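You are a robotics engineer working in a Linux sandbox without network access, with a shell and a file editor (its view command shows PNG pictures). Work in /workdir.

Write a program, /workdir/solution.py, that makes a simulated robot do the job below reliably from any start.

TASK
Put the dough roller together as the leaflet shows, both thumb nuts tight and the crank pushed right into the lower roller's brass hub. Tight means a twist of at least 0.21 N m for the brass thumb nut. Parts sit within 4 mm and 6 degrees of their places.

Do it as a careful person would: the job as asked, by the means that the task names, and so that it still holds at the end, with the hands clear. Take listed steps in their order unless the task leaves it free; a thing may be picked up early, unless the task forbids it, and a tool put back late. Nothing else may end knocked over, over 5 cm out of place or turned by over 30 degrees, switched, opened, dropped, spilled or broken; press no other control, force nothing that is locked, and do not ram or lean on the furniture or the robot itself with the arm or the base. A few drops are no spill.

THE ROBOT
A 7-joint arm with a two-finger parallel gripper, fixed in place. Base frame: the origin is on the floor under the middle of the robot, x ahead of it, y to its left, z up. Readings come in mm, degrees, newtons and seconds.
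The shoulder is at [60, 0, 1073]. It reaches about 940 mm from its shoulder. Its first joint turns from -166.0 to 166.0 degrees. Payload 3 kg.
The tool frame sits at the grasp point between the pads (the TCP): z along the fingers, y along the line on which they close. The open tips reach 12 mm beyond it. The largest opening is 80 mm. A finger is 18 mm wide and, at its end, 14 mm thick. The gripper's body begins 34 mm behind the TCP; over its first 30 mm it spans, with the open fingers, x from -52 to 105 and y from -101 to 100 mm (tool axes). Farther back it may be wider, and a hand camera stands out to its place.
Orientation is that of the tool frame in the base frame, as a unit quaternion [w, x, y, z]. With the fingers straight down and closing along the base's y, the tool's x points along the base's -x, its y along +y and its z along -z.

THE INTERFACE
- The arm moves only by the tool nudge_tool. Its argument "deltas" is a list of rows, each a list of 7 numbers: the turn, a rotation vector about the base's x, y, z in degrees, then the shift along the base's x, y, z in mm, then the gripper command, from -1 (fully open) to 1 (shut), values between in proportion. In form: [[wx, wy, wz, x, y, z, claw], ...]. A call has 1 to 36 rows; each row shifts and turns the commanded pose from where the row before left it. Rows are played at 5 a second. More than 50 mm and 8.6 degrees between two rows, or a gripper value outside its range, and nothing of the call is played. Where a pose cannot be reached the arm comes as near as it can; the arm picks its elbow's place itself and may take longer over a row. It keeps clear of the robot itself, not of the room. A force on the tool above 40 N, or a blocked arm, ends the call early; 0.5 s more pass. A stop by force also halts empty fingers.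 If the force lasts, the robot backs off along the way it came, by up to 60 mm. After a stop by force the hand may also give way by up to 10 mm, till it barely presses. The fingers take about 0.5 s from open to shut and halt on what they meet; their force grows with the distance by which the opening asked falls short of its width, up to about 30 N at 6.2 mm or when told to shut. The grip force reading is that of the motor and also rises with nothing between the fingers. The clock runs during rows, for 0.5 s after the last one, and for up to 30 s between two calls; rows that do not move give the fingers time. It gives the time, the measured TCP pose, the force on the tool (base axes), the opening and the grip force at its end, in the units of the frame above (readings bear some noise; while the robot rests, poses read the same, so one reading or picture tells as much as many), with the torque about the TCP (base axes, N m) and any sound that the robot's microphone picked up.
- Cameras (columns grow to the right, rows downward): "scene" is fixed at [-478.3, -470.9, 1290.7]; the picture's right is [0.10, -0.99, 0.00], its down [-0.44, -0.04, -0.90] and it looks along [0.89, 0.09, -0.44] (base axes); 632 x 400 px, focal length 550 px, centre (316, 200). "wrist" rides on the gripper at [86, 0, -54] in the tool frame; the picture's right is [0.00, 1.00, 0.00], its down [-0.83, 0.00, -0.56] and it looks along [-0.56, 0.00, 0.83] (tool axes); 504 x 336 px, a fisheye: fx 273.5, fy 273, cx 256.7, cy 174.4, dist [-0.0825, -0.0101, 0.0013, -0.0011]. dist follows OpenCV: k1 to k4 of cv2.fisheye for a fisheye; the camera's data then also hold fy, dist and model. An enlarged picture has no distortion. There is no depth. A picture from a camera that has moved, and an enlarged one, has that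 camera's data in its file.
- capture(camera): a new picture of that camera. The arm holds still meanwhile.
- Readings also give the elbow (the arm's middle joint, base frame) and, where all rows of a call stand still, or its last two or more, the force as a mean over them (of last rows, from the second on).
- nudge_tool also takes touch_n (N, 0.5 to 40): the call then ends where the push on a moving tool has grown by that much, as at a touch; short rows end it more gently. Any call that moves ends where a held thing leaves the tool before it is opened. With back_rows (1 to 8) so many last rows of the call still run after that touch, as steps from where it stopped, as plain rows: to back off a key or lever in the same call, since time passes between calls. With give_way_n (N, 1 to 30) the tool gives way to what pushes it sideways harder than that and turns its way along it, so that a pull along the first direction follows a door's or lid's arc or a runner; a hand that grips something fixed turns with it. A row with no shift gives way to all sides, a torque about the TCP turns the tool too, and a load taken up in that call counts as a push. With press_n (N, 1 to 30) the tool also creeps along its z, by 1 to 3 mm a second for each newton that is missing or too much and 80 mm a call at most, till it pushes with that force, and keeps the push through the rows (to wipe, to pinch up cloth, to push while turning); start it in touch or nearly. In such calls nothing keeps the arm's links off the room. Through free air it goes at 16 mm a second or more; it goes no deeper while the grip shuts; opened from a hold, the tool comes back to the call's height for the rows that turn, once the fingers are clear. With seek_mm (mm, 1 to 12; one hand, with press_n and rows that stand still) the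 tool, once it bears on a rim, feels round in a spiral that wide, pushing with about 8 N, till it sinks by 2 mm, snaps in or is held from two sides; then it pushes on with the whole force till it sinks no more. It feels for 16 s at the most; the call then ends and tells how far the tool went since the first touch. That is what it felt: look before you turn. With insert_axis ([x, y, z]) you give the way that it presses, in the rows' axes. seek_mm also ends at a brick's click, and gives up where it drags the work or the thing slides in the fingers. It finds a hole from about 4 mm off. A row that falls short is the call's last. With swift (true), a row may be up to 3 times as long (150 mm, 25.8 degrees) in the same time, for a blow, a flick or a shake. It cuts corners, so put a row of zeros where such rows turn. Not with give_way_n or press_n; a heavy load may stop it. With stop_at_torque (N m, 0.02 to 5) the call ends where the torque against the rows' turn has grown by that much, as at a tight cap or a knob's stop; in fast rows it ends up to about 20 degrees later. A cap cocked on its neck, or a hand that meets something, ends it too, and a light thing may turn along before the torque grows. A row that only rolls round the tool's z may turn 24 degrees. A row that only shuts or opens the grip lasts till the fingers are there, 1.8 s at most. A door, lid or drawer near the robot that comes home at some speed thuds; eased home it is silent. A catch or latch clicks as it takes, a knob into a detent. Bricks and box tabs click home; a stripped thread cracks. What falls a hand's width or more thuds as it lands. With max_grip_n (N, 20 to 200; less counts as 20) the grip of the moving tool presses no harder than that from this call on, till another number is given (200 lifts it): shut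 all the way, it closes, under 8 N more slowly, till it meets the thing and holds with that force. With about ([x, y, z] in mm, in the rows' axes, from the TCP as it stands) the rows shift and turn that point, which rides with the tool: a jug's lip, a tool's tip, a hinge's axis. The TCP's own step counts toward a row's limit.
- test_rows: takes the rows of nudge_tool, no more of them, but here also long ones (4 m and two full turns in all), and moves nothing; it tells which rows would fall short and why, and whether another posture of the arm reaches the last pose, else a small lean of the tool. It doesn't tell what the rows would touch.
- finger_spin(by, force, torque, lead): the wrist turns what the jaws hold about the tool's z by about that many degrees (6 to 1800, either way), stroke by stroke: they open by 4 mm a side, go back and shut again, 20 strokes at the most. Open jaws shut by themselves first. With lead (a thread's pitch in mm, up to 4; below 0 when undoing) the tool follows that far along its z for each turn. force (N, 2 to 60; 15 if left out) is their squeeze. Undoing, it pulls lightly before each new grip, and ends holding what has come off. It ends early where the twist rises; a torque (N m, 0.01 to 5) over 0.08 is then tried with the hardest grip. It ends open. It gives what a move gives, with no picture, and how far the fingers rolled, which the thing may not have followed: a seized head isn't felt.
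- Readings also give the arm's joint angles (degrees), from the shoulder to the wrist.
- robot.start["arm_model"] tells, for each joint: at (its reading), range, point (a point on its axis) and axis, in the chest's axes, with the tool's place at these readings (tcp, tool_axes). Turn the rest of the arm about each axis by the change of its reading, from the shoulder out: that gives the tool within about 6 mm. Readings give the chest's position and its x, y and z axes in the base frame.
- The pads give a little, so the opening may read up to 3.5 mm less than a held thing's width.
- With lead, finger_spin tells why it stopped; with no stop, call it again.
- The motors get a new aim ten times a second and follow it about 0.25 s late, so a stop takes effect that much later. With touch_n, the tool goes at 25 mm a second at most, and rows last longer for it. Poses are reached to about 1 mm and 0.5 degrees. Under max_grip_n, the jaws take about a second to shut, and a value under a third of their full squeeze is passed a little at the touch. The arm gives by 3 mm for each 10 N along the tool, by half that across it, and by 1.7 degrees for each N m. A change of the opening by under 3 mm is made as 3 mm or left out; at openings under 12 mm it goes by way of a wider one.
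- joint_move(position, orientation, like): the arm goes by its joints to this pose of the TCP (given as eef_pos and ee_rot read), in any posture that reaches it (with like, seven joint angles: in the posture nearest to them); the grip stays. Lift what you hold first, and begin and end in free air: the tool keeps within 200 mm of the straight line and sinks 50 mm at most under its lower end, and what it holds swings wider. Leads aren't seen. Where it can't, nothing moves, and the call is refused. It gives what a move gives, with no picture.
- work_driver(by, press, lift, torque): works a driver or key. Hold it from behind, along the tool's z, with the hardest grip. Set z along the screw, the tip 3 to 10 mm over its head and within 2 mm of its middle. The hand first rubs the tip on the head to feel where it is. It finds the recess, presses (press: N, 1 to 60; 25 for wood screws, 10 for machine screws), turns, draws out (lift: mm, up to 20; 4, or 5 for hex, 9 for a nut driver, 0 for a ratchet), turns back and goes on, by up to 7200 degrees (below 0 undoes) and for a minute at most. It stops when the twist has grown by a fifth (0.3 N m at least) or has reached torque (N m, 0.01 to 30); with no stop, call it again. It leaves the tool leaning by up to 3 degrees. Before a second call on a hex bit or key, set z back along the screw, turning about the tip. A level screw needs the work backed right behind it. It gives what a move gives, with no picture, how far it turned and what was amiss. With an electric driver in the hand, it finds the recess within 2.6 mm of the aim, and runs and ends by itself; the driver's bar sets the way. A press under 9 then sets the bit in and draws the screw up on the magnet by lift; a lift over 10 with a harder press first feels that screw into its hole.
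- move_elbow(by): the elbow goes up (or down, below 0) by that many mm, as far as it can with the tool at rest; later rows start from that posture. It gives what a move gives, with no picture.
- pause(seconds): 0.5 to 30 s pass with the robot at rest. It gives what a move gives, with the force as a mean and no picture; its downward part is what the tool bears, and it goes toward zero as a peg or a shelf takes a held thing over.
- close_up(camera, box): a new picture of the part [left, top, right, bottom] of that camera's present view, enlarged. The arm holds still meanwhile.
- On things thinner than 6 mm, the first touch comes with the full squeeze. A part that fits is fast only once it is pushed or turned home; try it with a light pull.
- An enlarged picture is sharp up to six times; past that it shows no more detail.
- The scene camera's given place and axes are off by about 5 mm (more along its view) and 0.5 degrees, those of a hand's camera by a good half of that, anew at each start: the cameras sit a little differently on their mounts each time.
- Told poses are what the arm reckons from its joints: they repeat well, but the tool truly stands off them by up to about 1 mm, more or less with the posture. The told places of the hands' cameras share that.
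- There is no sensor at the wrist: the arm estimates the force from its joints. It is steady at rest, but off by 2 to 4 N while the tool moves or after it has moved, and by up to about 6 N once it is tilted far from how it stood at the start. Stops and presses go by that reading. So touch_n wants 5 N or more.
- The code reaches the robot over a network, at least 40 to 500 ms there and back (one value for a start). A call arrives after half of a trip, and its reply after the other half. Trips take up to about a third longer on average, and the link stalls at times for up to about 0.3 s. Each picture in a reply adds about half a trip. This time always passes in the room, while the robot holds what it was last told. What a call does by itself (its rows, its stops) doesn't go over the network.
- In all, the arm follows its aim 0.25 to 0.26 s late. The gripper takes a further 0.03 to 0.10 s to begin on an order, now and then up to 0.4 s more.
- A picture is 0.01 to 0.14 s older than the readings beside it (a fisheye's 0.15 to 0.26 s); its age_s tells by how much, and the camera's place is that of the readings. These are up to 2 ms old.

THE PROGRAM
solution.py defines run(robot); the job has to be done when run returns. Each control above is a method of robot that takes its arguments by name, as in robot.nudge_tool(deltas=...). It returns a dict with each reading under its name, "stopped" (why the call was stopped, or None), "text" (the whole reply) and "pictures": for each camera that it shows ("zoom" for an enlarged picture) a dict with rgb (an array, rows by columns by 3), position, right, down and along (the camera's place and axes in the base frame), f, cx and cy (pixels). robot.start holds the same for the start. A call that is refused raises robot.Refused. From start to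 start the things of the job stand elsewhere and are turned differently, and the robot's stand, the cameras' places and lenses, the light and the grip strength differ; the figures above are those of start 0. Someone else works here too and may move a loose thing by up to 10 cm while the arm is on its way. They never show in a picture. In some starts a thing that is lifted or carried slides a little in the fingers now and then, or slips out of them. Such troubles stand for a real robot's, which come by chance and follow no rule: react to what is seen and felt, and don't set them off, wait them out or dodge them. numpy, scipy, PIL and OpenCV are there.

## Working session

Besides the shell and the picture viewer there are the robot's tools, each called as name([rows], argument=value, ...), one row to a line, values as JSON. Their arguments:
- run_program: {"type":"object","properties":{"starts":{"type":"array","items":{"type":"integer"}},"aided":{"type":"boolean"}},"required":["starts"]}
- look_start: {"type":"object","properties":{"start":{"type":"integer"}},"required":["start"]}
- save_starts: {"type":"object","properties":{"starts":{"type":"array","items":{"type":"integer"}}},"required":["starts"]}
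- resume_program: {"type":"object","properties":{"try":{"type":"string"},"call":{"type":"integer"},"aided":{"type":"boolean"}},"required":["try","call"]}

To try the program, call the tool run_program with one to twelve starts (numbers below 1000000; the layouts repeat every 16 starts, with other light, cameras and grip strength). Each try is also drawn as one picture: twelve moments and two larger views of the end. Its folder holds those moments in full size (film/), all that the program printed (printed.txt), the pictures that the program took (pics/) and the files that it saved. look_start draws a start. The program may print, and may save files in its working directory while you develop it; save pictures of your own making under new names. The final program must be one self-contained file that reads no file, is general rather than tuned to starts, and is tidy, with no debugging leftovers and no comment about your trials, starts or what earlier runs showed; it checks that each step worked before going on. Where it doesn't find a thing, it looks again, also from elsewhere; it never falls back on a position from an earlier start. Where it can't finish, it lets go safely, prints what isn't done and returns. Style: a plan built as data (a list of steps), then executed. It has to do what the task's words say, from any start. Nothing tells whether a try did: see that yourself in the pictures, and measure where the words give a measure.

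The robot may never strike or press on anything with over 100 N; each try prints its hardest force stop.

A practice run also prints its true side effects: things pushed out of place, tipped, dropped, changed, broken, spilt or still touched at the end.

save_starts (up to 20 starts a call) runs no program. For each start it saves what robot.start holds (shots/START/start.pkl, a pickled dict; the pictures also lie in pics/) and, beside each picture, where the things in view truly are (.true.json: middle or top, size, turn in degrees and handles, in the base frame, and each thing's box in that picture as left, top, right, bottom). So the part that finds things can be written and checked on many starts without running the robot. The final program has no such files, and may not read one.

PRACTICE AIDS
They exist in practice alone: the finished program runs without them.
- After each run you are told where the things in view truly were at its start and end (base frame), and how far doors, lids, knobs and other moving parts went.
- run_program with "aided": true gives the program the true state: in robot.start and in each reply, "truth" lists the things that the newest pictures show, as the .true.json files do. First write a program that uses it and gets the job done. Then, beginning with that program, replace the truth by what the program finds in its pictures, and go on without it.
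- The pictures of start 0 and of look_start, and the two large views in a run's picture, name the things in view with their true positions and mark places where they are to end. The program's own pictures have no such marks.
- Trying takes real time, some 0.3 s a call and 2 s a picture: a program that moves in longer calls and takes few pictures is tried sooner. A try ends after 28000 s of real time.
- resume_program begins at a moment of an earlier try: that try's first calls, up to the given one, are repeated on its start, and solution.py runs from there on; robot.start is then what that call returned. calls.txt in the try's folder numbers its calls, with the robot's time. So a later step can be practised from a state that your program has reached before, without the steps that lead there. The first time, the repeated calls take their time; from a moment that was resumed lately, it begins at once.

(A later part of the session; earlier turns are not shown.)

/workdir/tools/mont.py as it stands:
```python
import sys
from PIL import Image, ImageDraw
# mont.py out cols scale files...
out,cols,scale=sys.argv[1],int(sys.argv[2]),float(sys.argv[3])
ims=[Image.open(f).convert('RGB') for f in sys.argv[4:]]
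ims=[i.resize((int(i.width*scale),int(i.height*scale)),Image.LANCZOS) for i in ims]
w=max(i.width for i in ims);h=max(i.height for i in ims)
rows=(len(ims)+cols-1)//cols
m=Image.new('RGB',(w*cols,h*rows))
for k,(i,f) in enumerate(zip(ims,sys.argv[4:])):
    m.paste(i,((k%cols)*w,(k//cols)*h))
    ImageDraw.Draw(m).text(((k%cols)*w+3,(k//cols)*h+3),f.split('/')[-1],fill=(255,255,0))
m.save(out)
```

run_program(starts=[8,9,10,11,12,13,14,15], aided=true)

```text
start 8: the program ran to its end; ended at 25 s after 16 calls; force stops 0; side effects: none; picture: runs/009_start8/film.png
truly, at the start (base frame, mm): dough roller frame middle [430.0, 446.0, 831.0], turned 136.0 degrees; steel flour pan middle [778.0, 283.0, 750.0], turned -64.0 degrees; cream bearing block middle [462.0, 571.0, 763.0], turned -60.0 degrees; cream bearing block middle [191.0, 498.0, 763.0], turned -95.0 degrees; cream bearing block middle [349.0, 348.0, 763.0], turned 8.0 degrees; cream bearing block middle [309.0, 388.0, 763.0], turned -52.0 degrees; black pressure pad middle [239.0, 568.0, 748.0], turned -59.0 degrees; black pressure pad middle [241.0, 468.0, 748.0], turned -114.0 degrees; drive roller middle [258.0, 655.0, 768.0], turned -43.0 degrees; plain roller middle [299.0, 718.0, 768.0], turned -43.0 degrees; green bridge plate middle [571.0, 247.0, 752.0], turned -41.0 degrees; crank with a red handle middle [428.0, 202.0, 748.0], turned -45.0 degrees; brass thumb nut middle [567.0, 92.0, 748.0], turned -59.0 degrees; brass thumb nut middle [716.0, 127.0, 748.0], turned -121.0 degrees
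truly, at the end (base frame, mm): dough roller frame middle [430.0, 446.0, 831.0], turned 136.0 degrees; steel flour pan middle [778.0, 283.0, 750.0], turned -64.0 degrees; cream bearing block middle [462.0, 571.0, 763.0], turned -60.0 degrees; cream bearing block middle [191.0, 498.0, 763.0], turned -95.0 degrees; cream bearing block middle [349.0, 348.0, 763.0], turned 8.0 degrees; cream bearing block middle [309.0, 388.0, 763.0], turned -52.0 degrees; black pressure pad middle [239.0, 568.0, 748.0], turned -59.0 degrees; black pressure pad middle [241.0, 468.0, 748.0], turned -114.0 degrees; drive roller middle [258.0, 655.0, 768.0], turned -43.0 degrees; plain roller middle [299.0, 718.0, 768.0], turned -43.0 degrees; green bridge plate middle [571.0, 247.0, 752.0], turned -41.0 degrees; crank with a red handle middle [428.0, 202.0, 748.0], turned -45.0 degrees; brass thumb nut middle [567.0, 92.0, 748.0], turned -59.0 degrees; brass thumb nut middle [716.0, 127.0, 748.0], turned -121.0 degrees; wooden roller cradle middle [273.0, 690.0, 755.0], turned -43.0 degrees

start 9: the program ran to its end; ended at 22 s after 16 calls; force stops 0; side effects: none; picture: runs/009_start9/film.png
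truly, at the start (base frame, mm): dough roller frame middle [646.0, 84.0, 831.0], turned -105.0 degrees; steel flour pan middle [727.0, -146.0, 750.0], turned 79.0 degrees; cream bearing block middle [507.0, -44.0, 763.0], turned -114.0 degrees; cream bearing block middle [521.0, 390.0, 763.0], turned 28.0 degrees; cream bearing block middle [783.0, 146.0, 763.0], turned 16.0 degrees; cream bearing block middle [428.0, 188.0, 763.0], turned -158.0 degrees; black pressure pad middle [508.0, 490.0, 748.0], turned 95.0 degrees; black pressure pad middle [522.0, 259.0, 748.0], turned -35.0 degrees; drive roller middle [666.0, 388.0, 768.0], turned -107.0 degrees; plain roller middle [741.0, 378.0, 768.0], turned -107.0 degrees; green bridge plate middle [566.0, -196.0, 752.0], turned -84.0 degrees; crank with a red handle middle [471.0, 42.0, 748.0], turned -150.0 degrees; brass thumb nut middle [454.0, -107.0, 748.0], turned -100.0 degrees; brass thumb nut middle [532.0, -342.0, 748.0], turned 179.0 degrees
truly, at the end (base frame, mm): dough roller frame middle [646.0, 84.0, 831.0], turned -105.0 degrees; steel flour pan middle [727.0, -146.0, 750.0], turned 79.0 degrees; cream bearing block middle [507.0, -44.0, 763.0], turned -114.0 degrees; cream bearing block middle [521.0, 390.0, 763.0], turned 28.0 degrees; cream bearing block middle [783.0, 146.0, 763.0], turned 16.0 degrees; cream bearing block middle [428.0, 188.0, 763.0], turned -158.0 degrees; black pressure pad middle [508.0, 490.0, 748.0], turned 95.0 degrees; black pressure pad middle [522.0, 259.0, 748.0], turned -35.0 degrees; drive roller middle [666.0, 388.0, 768.0], turned -107.0 degrees; plain roller middle [741.0, 378.0, 768.0], turned -107.0 degrees; green bridge plate middle [566.0, -196.0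, 752.0], turned -84.0 degrees; crank with a red handle middle [471.0, 42.0, 748.0], turned -150.0 degrees; brass thumb nut middle [454.0, -107.0, 748.0], turned -100.0 degrees; brass thumb nut middle [532.0, -342.0, 748.0], turned 179.0 degrees; wooden roller cradle middle [704.0, 389.0, 755.0], turned -107.0 degrees; leaflet middle [935.0, 113.0, 873.0], turned -88.0 degrees

start 10: the program ran to its end; ended at 23 s after 17 calls; force stops 0; side effects: none; picture: runs/009_start10/film.png
truly, at the start (base frame, mm): dough roller frame middle [445.0, 428.0, 831.0], turned -137.0 degrees; steel flour pan middle [756.0, 410.0, 750.0], turned -24.0 degrees; cream bearing block middle [426.0, 583.0, 763.0], turned -126.0 degrees; cream bearing block middle [171.0, 601.0, 763.0], turned -46.0 degrees; cream bearing block middle [495.0, 654.0, 763.0], turned -42.0 degrees; cream bearing block middle [370.0, 544.0, 763.0], turned -31.0 degrees; black pressure pad middle [131.0, 637.0, 748.0], turned 97.0 degrees; black pressure pad middle [315.0, 481.0, 748.0], turned 84.0 degrees; drive roller middle [255.0, 687.0, 768.0], turned -61.0 degrees; plain roller middle [314.0, 734.0, 768.0], turned -61.0 degrees; green bridge plate middle [660.0, 232.0, 752.0], turned 132.0 degrees; crank with a red handle middle [533.0, 186.0, 748.0], turned 17.0 degrees; brass thumb nut middle [624.0, 129.0, 748.0], turned -147.0 degrees; brass thumb nut middle [676.0, 36.0, 748.0], turned 91.0 degrees
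truly, at the end (base frame, mm): dough roller frame middle [445.0, 428.0, 831.0], turned -137.0 degrees; steel flour pan middle [756.0, 410.0, 750.0], turned -24.0 degrees; cream bearing block middle [426.0, 583.0, 763.0], turned -126.0 degrees; cream bearing block middle [171.0, 601.0, 763.0], turned -46.0 degrees; cream bearing block middle [495.0, 654.0, 763.0], turned -42.0 degrees; cream bearing block middle [370.0, 544.0, 763.0], turned -31.0 degrees; black pressure pad middle [131.0, 637.0, 748.0], turned 97.0 degrees; black pressure pad middle [315.0, 481.0, 748.0], turned 84.0 degrees; drive roller middle [255.0, 687.0, 768.0], turned -61.0 degrees; plain roller middle [314.0, 734.0, 768.0], turned -61.0 degrees; green bridge plate middle [660.0, 232.0, 752.0], turned 132.0 degrees; crank with a red handle middle [533.0, 186.0, 748.0], turned 17.0 degrees; brass thumb nut middle [624.0, 129.0, 748.0], turned -147.0 degrees; brass thumb nut middle [676.0, 36.0, 748.0], turned 91.0 degrees; wooden roller cradle middle [280.0, 715.0, 755.0], turned -61.0 degrees

start 11: the program ran to its end; ended at 28 s after 17 calls; force stops 0; side effects: none; picture: runs/009_start11/film.png
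truly, at the start (base frame, mm): dough roller frame middle [496.0, 473.0, 831.0], turned 40.0 degrees; steel flour pan middle [756.0, 258.0, 750.0], turned -47.0 degrees; cream bearing block middle [427.0, 599.0, 763.0], turned 29.0 degrees; cream bearing block middle [276.0, 531.0, 763.0], turned -170.0 degrees; cream bearing block middle [373.0, 359.0, 763.0], turned -146.0 degrees; cream bearing block middle [87.0, 619.0, 763.0], turned 33.0 degrees; black pressure pad middle [282.0, 382.0, 748.0], turned -160.0 degrees; black pressure pad middle [149.0, 535.0, 748.0], turned -87.0 degrees; drive roller middle [284.0, 669.0, 768.0], turned -59.0 degrees; plain roller middle [341.0, 718.0, 768.0], turned -59.0 degrees; green bridge plate middle [554.0, 245.0, 752.0], turned -42.0 degrees; crank with a red handle middle [415.0, 254.0, 748.0], turned 134.0 degrees; brass thumb nut middle [471.0, 165.0, 748.0], turned -57.0 degrees; brass thumb nut middle [658.0, 160.0, 748.0], turned -140.0 degrees
truly, at the end (base frame, mm): dough roller frame middle [496.0, 473.0, 831.0], turned 40.0 degrees; steel flour pan middle [756.0, 258.0, 750.0], turned -47.0 degrees; cream bearing block middle [427.0, 599.0, 763.0], turned 29.0 degrees; cream bearing block middle [276.0, 531.0, 763.0], turned -170.0 degrees; cream bearing block middle [373.0, 359.0, 763.0], turned -146.0 degrees; cream bearing block middle [87.0, 619.0, 763.0], turned 33.0 degrees; black pressure pad middle [282.0, 382.0, 748.0], turned -160.0 degrees; black pressure pad middle [149.0, 535.0, 748.0], turned -87.0 degrees; drive roller middle [284.0, 669.0, 768.0], turned -59.0 degrees; plain roller middle [341.0, 718.0, 768.0], turned -59.0 degrees; green bridge plate middle [554.0, 245.0, 752.0],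 turned -42.0 degrees; crank with a red handle middle [415.0, 254.0, 748.0], turned 134.0 degrees; brass thumb nut middle [471.0, 165.0, 748.0], turned -57.0 degrees; brass thumb nut middle [658.0, 160.0, 748.0], turned -140.0 degrees; wooden roller cradle middle [308.0, 699.0, 755.0], turned -59.0 degrees; leaflet middle [693.0, 648.0, 873.0], turned -47.0 degrees

start 12: the program ran to its end; ended at 24 s after 16 calls; force stops 0; side effects: none; picture: runs/009_start12/film.png
truly, at the start (base frame, mm): dough roller frame middle [447.0, 563.0, 831.0], turned -52.0 degrees; steel flour pan middle [700.0, 383.0, 750.0], turned -167.0 degrees; cream bearing block middle [190.0, 638.0, 763.0], turned -154.0 degrees; cream bearing block middle [89.0, 608.0, 763.0], turned -177.0 degrees; cream bearing block middle [230.0, 468.0, 763.0], turned 7.0 degrees; cream bearing block middle [392.0, 418.0, 763.0], turned 104.0 degrees; black pressure pad middle [170.0, 500.0, 748.0], turned 113.0 degrees; black pressure pad middle [209.0, 578.0, 748.0], turned -167.0 degrees; drive roller middle [185.0, 742.0, 768.0], turned -42.0 degrees; plain roller middle [226.0, 805.0, 768.0], turned -42.0 degrees; green bridge plate middle [562.0, 294.0, 752.0], turned -45.0 degrees; crank with a red handle middle [283.0, 378.0, 748.0], turned -88.0 degrees; brass thumb nut middle [401.0, 309.0, 748.0], turned -29.0 degrees; brass thumb nut middle [592.0, 132.0, 748.0], turned -13.0 degrees
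truly, at the end (base frame, mm): dough roller frame middle [447.0, 563.0, 831.0], turned -52.0 degrees; steel flour pan middle [700.0, 383.0, 750.0], turned -167.0 degrees; cream bearing block middle [190.0, 638.0, 763.0], turned -154.0 degrees; cream bearing block middle [89.0, 608.0, 763.0], turned -177.0 degrees; cream bearing block middle [230.0, 468.0, 763.0], turned 7.0 degrees; cream bearing block middle [392.0, 418.0, 763.0], turned 104.0 degrees; black pressure pad middle [170.0, 500.0, 748.0], turned 113.0 degrees; black pressure pad middle [209.0, 578.0, 748.0], turned -167.0 degrees; drive roller middle [185.0, 742.0, 768.0], turned -42.0 degrees; plain roller middle [226.0, 805.0, 768.0], turned -42.0 degrees; green bridge plate middle [562.0, 294.0, 752.0], turned -45.0 degrees; crank with a red handle middle [283.0, 378.0, 748.0], turned -88.0 degrees; brass thumb nut middle [401.0, 309.0, 748.0], turned -29.0 degrees; brass thumb nut middle [592.0, 132.0, 748.0], turned -13.0 degrees; wooden roller cradle middle [201.0, 777.0, 755.0], turned -42.0 degrees; leaflet middle [541.0, 852.0, 873.0], turned -51.0 degrees

start 13: the program ran to its end; ended at 21 s after 16 calls; force stops 0; side effects: none; picture: runs/009_start13/film.png
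truly, at the start (base frame, mm): dough roller frame middle [522.0, 522.0, 831.0], turned -141.0 degrees; steel flour pan middle [782.0, 418.0, 750.0], turned -104.0 degrees; cream bearing block middle [259.0, 568.0, 763.0], turned -138.0 degrees; cream bearing block middle [161.0, 571.0, 763.0], turned -3.0 degrees; cream bearing block middle [120.0, 624.0, 763.0], turned 53.0 degrees; cream bearing block middle [411.0, 636.0, 763.0], turned 118.0 degrees; black pressure pad middle [175.0, 667.0, 748.0], turned 7.0 degrees; black pressure pad middle [286.0, 507.0, 748.0], turned -60.0 degrees; drive roller middle [267.0, 741.0, 768.0], turned -22.0 degrees; plain roller middle [283.0, 814.0, 768.0], turned -22.0 degrees; green bridge plate middle [663.0, 267.0, 752.0], turned 130.0 degrees; crank with a red handle middle [449.0, 297.0, 748.0], turned -17.0 degrees; brass thumb nut middle [566.0, 230.0, 748.0], turned 1.0 degrees; brass thumb nut middle [527.0, 187.0, 748.0], turned 97.0 degrees
truly, at the end (base frame, mm): dough roller frame middle [522.0, 522.0, 831.0], turned -141.0 degrees; steel flour pan middle [782.0, 418.0, 750.0], turned -104.0 degrees; cream bearing block middle [259.0, 568.0, 763.0], turned -138.0 degrees; cream bearing block middle [161.0, 571.0, 763.0], turned -3.0 degrees; cream bearing block middle [120.0, 624.0, 763.0], turned 53.0 degrees; cream bearing block middle [411.0, 636.0, 763.0], turned 118.0 degrees; black pressure pad middle [175.0, 667.0, 748.0], turned 7.0 degrees; black pressure pad middle [286.0, 507.0, 748.0], turned -60.0 degrees; drive roller middle [267.0, 741.0, 768.0], turned -22.0 degrees; plain roller middle [283.0, 814.0, 768.0], turned -22.0 degrees; green bridge plate middle [663.0, 267.0, 752.0], turned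 130.0 degrees; crank with a red handle middle [449.0, 297.0, 748.0], turned -17.0 degrees; brass thumb nut middle [566.0, 230.0, 748.0], turned 1.0 degrees; brass thumb nut middle [527.0, 187.0, 748.0], turned 97.0 degrees; leaflet middle [650.0, 746.0, 873.0], turned -47.0 degrees; wooden roller cradle middle [269.0, 779.0, 755.0], turned -22.0 degrees

start 14: the program ran to its end; ended at 26 s after 17 calls; force stops 0; side effects: none; picture: runs/009_start14/film.png
truly, at the start (base frame, mm): dough roller frame middle [315.0, 470.0, 831.0], turned -161.0 degrees; steel flour pan middle [580.0, 401.0, 750.0], turned -42.0 degrees; cream bearing block middle [65.0, 517.0, 763.0], turned -180.0 degrees; cream bearing block middle [4.0, 638.0, 763.0], turned -91.0 degrees; cream bearing block middle [96.0, 638.0, 763.0], turned -133.0 degrees; cream bearing block middle [369.0, 700.0, 763.0], turned -152.0 degrees; black pressure pad middle [138.0, 552.0, 748.0], turned 112.0 degrees; black pressure pad middle [3.0, 570.0, 748.0], turned -137.0 degrees; drive roller middle [168.0, 722.0, 768.0], turned -41.0 degrees; plain roller middle [207.0, 786.0, 768.0], turned -41.0 degrees; green bridge plate middle [702.0, 242.0, 752.0], turned -137.0 degrees; crank with a red handle middle [442.0, 280.0, 748.0], turned -19.0 degrees; brass thumb nut middle [487.0, 118.0, 748.0], turned 128.0 degrees; brass thumb nut middle [591.0, 52.0, 748.0], turned 167.0 degrees
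truly, at the end (base frame, mm): dough roller frame middle [315.0, 470.0, 831.0], turned -161.0 degrees; steel flour pan middle [580.0, 401.0, 750.0], turned -42.0 degrees; cream bearing block middle [65.0, 517.0, 763.0], turned -180.0 degrees; cream bearing block middle [4.0, 638.0, 763.0], turned -91.0 degrees; cream bearing block middle [96.0, 638.0, 763.0], turned -133.0 degrees; cream bearing block middle [369.0, 700.0, 763.0], turned -152.0 degrees; black pressure pad middle [138.0, 552.0, 748.0], turned 112.0 degrees; black pressure pad middle [3.0, 570.0, 748.0], turned -137.0 degrees; drive roller middle [168.0, 722.0, 768.0], turned -41.0 degrees; plain roller middle [207.0, 786.0, 768.0], turned -41.0 degrees; green bridge plate middle [702.0, 242.0, 752.0], turned -137.0 degrees; crank with a red handle middle [442.0, 280.0, 748.0], turned -19.0 degrees; brass thumb nut middle [487.0, 118.0, 748.0], turned 128.0 degrees; brass thumb nut middle [591.0, 52.0, 748.0], turned 167.0 degrees; wooden roller cradle middle [182.0, 758.0, 755.0], turned -41.0 degrees

start 15: the program ran to its end; ended at 25 s after 16 calls; force stops 0; side effects: none; picture: runs/009_start15/film.png
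truly, at the start (base frame, mm): dough roller frame middle [502.0, 109.0, 831.0], turned -161.0 degrees; steel flour pan middle [628.0, -86.0, 750.0], turned 166.0 degrees; cream bearing block middle [348.0, 282.0, 763.0], turned 82.0 degrees; cream bearing block middle [463.0, 435.0, 763.0], turned 92.0 degrees; cream bearing block middle [669.0, 164.0, 763.0], turned 60.0 degrees; cream bearing block middle [473.0, 266.0, 763.0], turned -167.0 degrees; black pressure pad middle [692.0, 251.0, 748.0], turned -132.0 degrees; black pressure pad middle [722.0, 382.0, 748.0], turned 136.0 degrees; drive roller middle [550.0, 381.0, 768.0], turned -93.0 degrees; plain roller middle [624.0, 389.0, 768.0], turned -93.0 degrees; green bridge plate middle [480.0, -165.0, 752.0], turned -90.0 degrees; crank with a red handle middle [370.0, -95.0, 748.0], turned 58.0 degrees; brass thumb nut middle [385.0, -187.0, 748.0], turned -92.0 degrees; brass thumb nut middle [357.0, -240.0, 748.0], turned 29.0 degrees
truly, at the end (base frame, mm): dough roller frame middle [502.0, 109.0, 831.0], turned -161.0 degrees; steel flour pan middle [628.0, -86.0, 750.0], turned 166.0 degrees; cream bearing block middle [348.0, 282.0, 763.0], turned 82.0 degrees; cream bearing block middle [463.0, 435.0, 763.0], turned 92.0 degrees; cream bearing block middle [669.0, 164.0, 763.0], turned 60.0 degrees; cream bearing block middle [473.0, 266.0, 763.0], turned -167.0 degrees; black pressure pad middle [692.0, 251.0, 748.0], turned -132.0 degrees; black pressure pad middle [722.0, 382.0, 748.0], turned 136.0 degrees; drive roller middle [550.0, 381.0, 768.0], turned -93.0 degrees; plain roller middle [624.0, 389.0, 768.0], turned -93.0 degrees; green bridge plate middle [480.0, -165.0, 752.0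], turned -90.0 degrees; crank with a red handle middle [370.0, -95.0, 748.0], turned 58.0 degrees; brass thumb nut middle [385.0, -187.0, 748.0], turned -92.0 degrees; brass thumb nut middle [357.0, -240.0, 748.0], turned 29.0 degrees; wooden roller cradle middle [586.0, 391.0, 755.0], turned -93.0 degrees
```

```bash
cd /workdir; ls runs; python3 tools/mont.py /tmp/m.png 4 0.97 $(for d in runs/008_start* runs/009_start*; do ls $d/pics/*wrist.png | sed -n 4p; done)
```

```text
002_start2
003_start2
004_start2
005_start1
006_start1
007_start1
008_start0
008_start1
008_start2
008_start3
008_start4
008_start5
008_start6
008_start7
009_start10
009_start11
009_start12
009_start13
009_start14
009_start15
009_start8
009_start9
```

View /tmp/m.png

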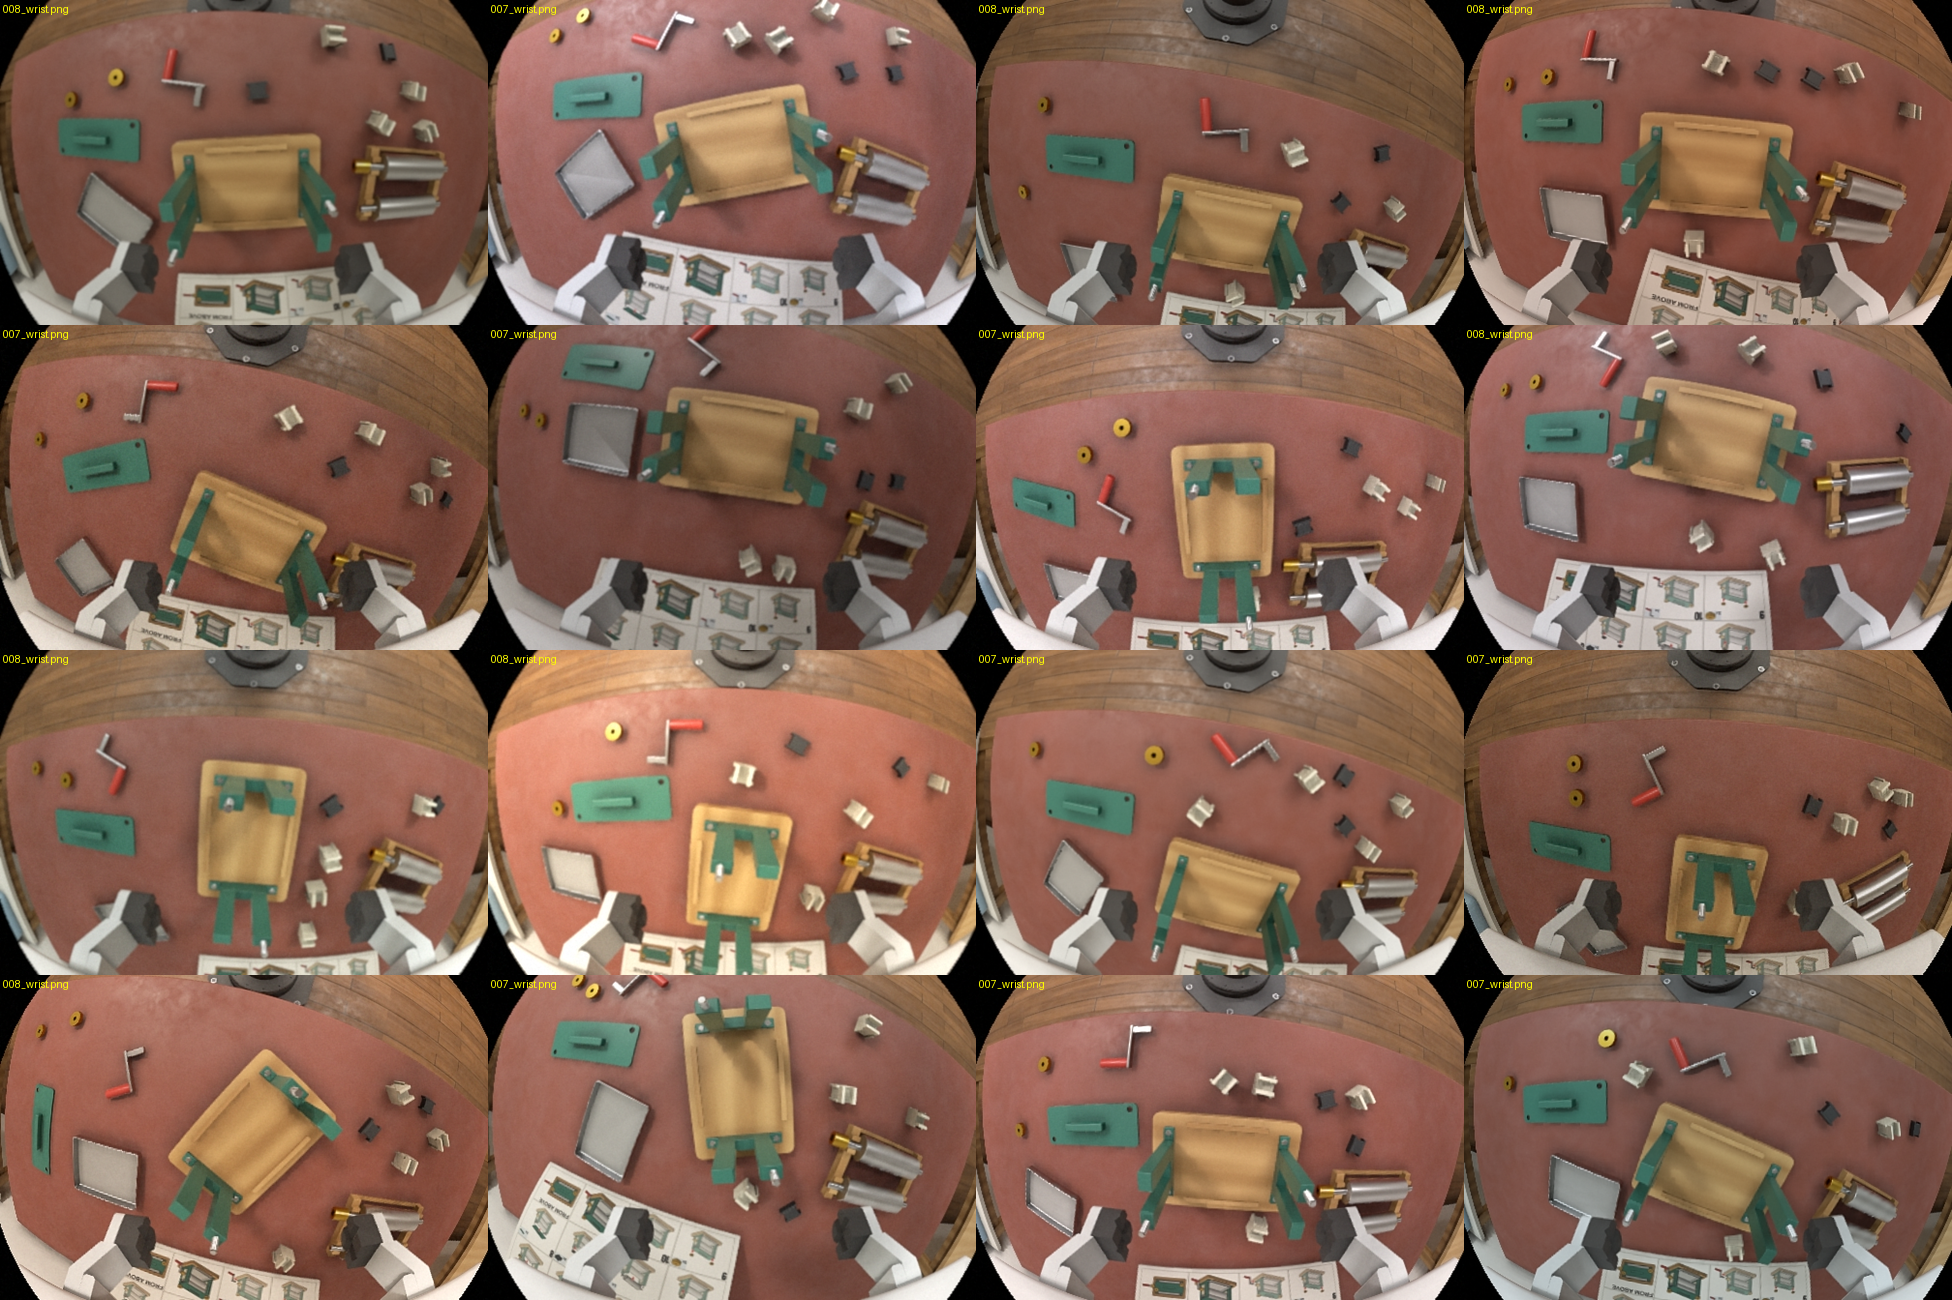

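```bash
cd /workdir; ls; ls dev tools runs; cat dev/x0.py; cat dev/meas.py
```

```text
dev
pics
runs
shots
solution.py
start0
tools
dev:
m1.py
m2.py
meas.py
x0.py

runs:
002_start2
003_start2
004_start2
005_start1
006_start1
007_start1
008_start0
008_start1
008_start2
008_start3
008_start4
008_start5
008_start6
008_start7
009_start10
009_start11
009_start12
009_start13
009_start14
009_start15
009_start8
009_start9

tools:
mont.py
import numpy as np, time, pickle, os
from scipy.spatial.transform import Rotation as Rot
def Rq(q): return Rot.from_quat([q[1],q[2],q[3],q[0]]).as_matrix()
def Rz(d): return Rot.from_euler('z',d,degrees=True).as_matrix()
def Ry(d): return Rot.from_euler('y',d,degrees=True).as_matrix()
def Rx(d): return Rot.from_euler('x',d,degrees=True).as_matrix()
DOWN=np.diag([-1.,1,-1])
def tool(yaw,pitch=0): return Rz(yaw)@DOWN@Ry(pitch)
CAMP=np.array([86.,0,-54])
class A:
    def __init__(s,robot):
        s.r=robot; s.last=robot.start; s.claw=-1
    @property
    def p(s): return np.array(s.last['eef_pos'],float)
    @property
    def R(s): return Rq(s.last['ee_rot'])
    def go(s,p,R=None,step=40,**kw):
        R=s.R if R is None else R
        d=np.array(p)-s.p; w=Rot.from_matrix(R@s.R.T).as_rotvec(degrees=True)
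        n=int(max(1,np.ceil(np.linalg.norm(d)/step),np.ceil(np.linalg.norm(w)/8)))
        rows=[[*(w/n),*(d/n),s.claw]]*n
        while rows:
            t=time.time()
            s.last=s.r.nudge_tool(deltas=[[float(v) for v in r] for r in rows[:36]],**kw); rows=rows[36:]
        print('go',np.round(p,1),'->',s.p,'rot err',np.round(Rot.from_matrix(R@s.R.T).as_rotvec(degrees=True),2),'F',s.last['ft_force'],s.last['stopped'],s.last['joint angles'],list(s.last.get('pictures',{})),round(time.time()-t,2))
        return s.last
    def grip(s,c,n=1,**kw):
        s.claw=c
        s.last=s.r.nudge_tool(deltas=[[0,0,0,0,0,0,c]]*n,**kw)
        print('grip',c,s.last['finger_gap'],s.last['grip_force'],s.last['ft_force'],s.last['stopped'])
    def fish(s,P):
        R=s.R; c=s.p+R@CAMP
        v=R.T@(np.array(P)-c)
        x=v[1]; y=v@[-.8257,0,-.5641]; z=v@[-.5641,0,.8257]
        th=np.arctan2(np.hypot(x,y),z); k=[-0.0825,-0.0101,0.0013,-0.0011]
        td=th*(1+k[0]*th**2+k[1]*th**4+k[2]*th**6+k[3]*th**8)
        r=max(np.hypot(x,y),1e-9)
        return 256.7+273.5*td*x/r,174.4+273*td*y/r,np.linalg.norm(v)
    def zoom(s,P,size):
        u,v,d=s.fish(P); h=273*size/d/2
        t=time.time()
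        r=s.r.close_up(camera='wrist',box=[int(u-1.5*h),int(v-h),int(u+1.5*h),int(v+h)])
        print('zoom',r['text'],round(time.time()-t,2))
        return r
    def szoom(s,P,size):
        c=s.r.start['pictures']['scene']; v=np.array(P)-c['position']; z=v@c['along']
        u,w=c['cx']+c['f']*(v@c['right'])/z,c['cy']+c['f']*(v@c['down'])/z; h=c['f']*size/z/2
        return s.r.close_up(camera='scene',box=[int(max(0,u-1.58*h)),int(max(0,w-h)),int(min(632,u+1.58*h)),int(min(400,w+h))])
    def view(s,P,yaw,pitch,dist):
        R=tool(yaw,pitch); c=np.array(P)-dist*(R@[-.5641,0,.8257])
        return s.go(c-R@CAMP,R)
def things(robot,name): return [t for t in robot.start['truth'] if name in t['name']]
import numpy as np, cv2, json, glob
from scipy.spatial import ConvexHull
from scipy.spatial.transform import Rotation as Rot
from scipy.ndimage import map_coordinates
from PIL import Image
def Rz(d): return Rot.from_euler('z',d,degrees=True).as_matrix()
def Rx(d): return Rot.from_euler('x',d,degrees=True).as_matrix()
class Solid:
    def __init__(s,pts,topo=None):
        s.V=np.array(pts,float)
        h=ConvexHull(s.V); eq=h.equations
        E=[]
        for f,(tri,nb) in enumerate(zip(h.simplices,h.neighbors)):
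            for k in range(3):
                g=nb[k]
                if g>f and eq[f,:3]@eq[g,:3]<0.99999:
                    E.append((tri[(k+1)%3],tri[(k+2)%3],f,g))
        E=np.array(E); s.E=E[:,:2]; s.n1=eq[E[:,2],:3]; s.n2=eq[E[:,3],:3]
        s.planes=np.unique(eq.round(6),axis=0)
def boxp(x,y,z): return [(a,b,c) for a in x for b in y for c in z]
def cylp(axis,c,r,rng,n=32,r2=None):
    t=np.arange(n)*2*np.pi/n; out=[]
    for h,rr in zip(rng,np.broadcast_to(r,len(rng))):
        for a in t:
            q=[c[0]+rr*np.cos(a),c[1]+rr*np.sin(a)]; q.insert(axis,h); out.append(q)
    return out
def rrect(hx,hy,r,z,n=5,c=(0,0)):
    out=[]
    for zz in z:
        for k,(sx,sy) in enumerate(((1,1),(-1,1),(-1,-1),(1,-1))):
            for a in np.linspace(0,np.pi/2,n)+k*np.pi/2:
                out.append((c[0]+sx*(hx-r)+r*np.cos(a),c[1]+sy*(hy-r)+r*np.sin(a),zz))
    return out
class View:
    def __init__(s,f):
        s.name=f; d=json.load(open(f[:-4]+'.json')); s.rgb=np.array(Image.open(f).convert('RGB'))
        s.p=np.array(d['position']); R=np.array([d['right'],d['down'],d['along']]).T
        u,_,v=np.linalg.svd(R); s.R=u@v; s.f=d['f']; s.c=np.array([d['cx'],d['cy']])
        s.img=cv2.GaussianBlur(np.sqrt(s.rgb.astype(np.float32)/255),(0,0),1.0)
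    def cam(s,cal): return s.p+s.R@cal[:3], s.R@Rot.from_rotvec(cal[3:6],degrees=True).as_matrix()
    def proj(s,X,cal):
        p,R=s.cam(cal); q=(X-p)@R; return s.f*q[:,:2]/q[:,2:]+s.c
def hidden(P,eye,solids):
    d=eye-P; L=np.linalg.norm(d,axis=1); d=d/L[:,None]; hid=np.zeros(len(P),bool)
    for s in solids:
        n,o=s.planes[:,:3],s.planes[:,3]+0.05
        a=P@n.T+o; b=d@n.T
        with np.errstate(all='ignore'): t=-a/b
        lo=np.where(b<0,t,-1e9).max(1); hi=np.where(b>0,t,1e9).min(1)
        hid|=(np.maximum(lo,0.0)<hi)&(hi>0.1)
    return hid
def samples(pieces,view,cal,step_px=6,sil_only=False):
    """pieces: list of (points, kind)"""
    eye,_=view.cam(cal); S=[Solid(p) if k!='loop' else None for p,k in pieces]; out=[]; off=0
    for (pts,kind),s in zip(pieces,S):
        pts=np.array(pts,float)
        if kind=='loop':
            E=np.array([(i,(i+1)%len(pts)) for i in range(len(pts))]); sil=np.ones(len(E),bool)
        elif kind=='occ': off+=len(pts); continue
        else:
            v=eye-pts[s.E].mean(1); a=(v*s.n1).sum(1)>0; b=(v*s.n2).sum(1)>0
            use=(a!=b)|(a&b&((s.n1*s.n2).sum(1)<0.8)&(not sil_only))
            if kind=='top': use=(pts[s.E][:,:,2]>pts[:,2].max()-0.9).all(1)
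            E=s.E[use]
        for i,j in E:
            L=np.linalg.norm(np.diff(view.proj(pts[[i,j]],cal),axis=0)); n=int(min(200,max(1,L/step_px)))
            for t in (np.arange(n)+.5)/n: out.append((i+off,j+off,t))
        off+=len(pts)
    out=np.array(out); V=np.vstack([np.array(p,float) for p,k in pieces])
    i,j,t=out[:,0].astype(int),out[:,1].astype(int),out[:,2:]
    P=V[i]*(1-t)+V[j]*t; uv=view.proj(P,cal)
    ok=~hidden(P,eye,[s for s in S if s is not None])&(uv>8).all(1)&(uv<np.array(view.rgb.shape[1::-1])-8).all(1)
    return i[ok],j[ok],t[ok]
def search(view,uv,nrm,rng):
    s=np.arange(-rng-1,rng+1.01,0.5); tan=np.c_[-nrm[:,1],nrm[:,0]]
    prof=0
    for k in (-2,0,2):
        xy=(uv+k*tan)[:,None]+s[None,:,None]*nrm[:,None]
        prof=prof+cv2.remap(view.img,xy[...,0].astype('f'),xy[...,1].astype('f'),cv2.INTER_LINEAR,borderMode=cv2.BORDER_REPLICATE)/3
    g=np.linalg.norm(prof[:,2:]-prof[:,:-2],axis=2); s=s[1:-1]
    pk=(g[:,1:-1]>g[:,:-2])&(g[:,1:-1]>=g[:,2:])
    sc=np.where(pk,np.sqrt(g[:,1:-1])*np.exp(-.5*(s[1:-1]/rng/.7)**2),0); k=sc.argmax(1)+1; r=np.arange(len(k))
    a,b,c=g[r,k-1],g[r,k],g[r,k+1]
    off=s[k]+0.5*0.5*(a-c)/np.minimum(a-2*b+c,-1e-9)
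    return off,np.where(sc.max(1)>0,np.clip((b-0.004)/0.015,0,1),0)
def fit(items,P,free,rngs=(2,1.5,1,.7,.5,.5,.4),prior={}):
    """items: (builder(P)->pieces, views)"""
    calv=lambda P,v=None: np.array([P['c%d'%k] for k in range(6)])+(np.array([P.get(v.key+a,0) for a in 'uvw']+[0,0,0]) if v is not None and hasattr(v,'key') else 0)
    for rg in rngs:
        obs=[]
        for b,views in items:
            pcs=b(P); V=np.vstack([np.array(p,float) for p,k in pcs])
            for v in views:
                cal=calv(P,v); i,j,t=samples(pcs,v,cal)
                if len(i)<5: continue
                X=V[i]*(1-t)+V[j]*t; uv=v.proj(X,cal); d=v.proj(X+0.001*(V[j]-V[i]),cal)-uv; d/=np.linalg.norm(d,axis=1)[:,None]+1e-12
                n=np.c_[-d[:,1],d[:,0]]; sc=v.f/np.median(np.linalg.norm(X-v.p,axis=1))
                off,w=search(v,uv,n,max(2,rg*sc)); obs.append((b,v,i,j,t,uv+off[:,None]*n,n,w,sc))
        def res(P):
            Vs={b:np.vstack([np.array(p,float) for p,k in b(P)]) for b,_ in items}
            return np.concatenate([((v.proj(Vs[b][i]*(1-t)+Vs[b][j]*t,calv(P,v))-m)*n).sum(1)/sc for b,v,i,j,t,m,n,w,sc in obs])
        W=np.concatenate([o[7] for o in obs]); r=res(P)
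        J=np.array([(res({**P,k:P[k]+0.01})-r)/0.01 for k in free]).T
        dx=np.zeros(len(free))
        lam=np.array([prior.get(k,(0,1e9))[1] for k in free])**-2.; x0=np.array([P[k]-prior.get(k,(0,1))[0] for k in free])
        for it in range(6):
            e=r+J@dx; w=W/(1+(e/(rg*0.35))**2)
            dx=-np.linalg.solve(J.T@(J*w[:,None])+np.diag(lam)+0.3*np.eye(len(free)),J.T@(w*r)+lam*x0)
        for k,d in zip(free,dx): P[k]+=d
        print('rg',rg,'n',len(r),'med',np.median(abs(e[W>.5])).round(3))
    print({k:round(float(P[k]),2) for k in free})
    return calv
def overlay(items,P,calv,out,cols=4,scale=1):
    ims=[]
    for b,views in items:
        pcs=b(P); V=np.vstack([np.array(p,float) for p,k in pcs])
        for v in views:
            im=cv2.resize(v.rgb,None,fx=scale,fy=scale); i,j,t=samples(pcs,v,calv(P,v),4)
            for u in v.proj(V[i]*(1-t)+V[j]*t,calv(P,v)): cv2.circle(im,tuple((((u+.5)*scale-.5)*8).round().astype(int)),6,(0,0,255),-1,cv2.LINE_AA,3)
            ims.append(im)
    while len(ims)%cols: ims.append(ims[0]*0)
    Image.fromarray(np.vstack([np.hstack(ims[k:k+cols]) for k in range(0,len(ims),cols)])).save(out)
def place(pcs,R,p): return [(np.array(q,float)@R.T+p,k) for q,k in pcs]
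```

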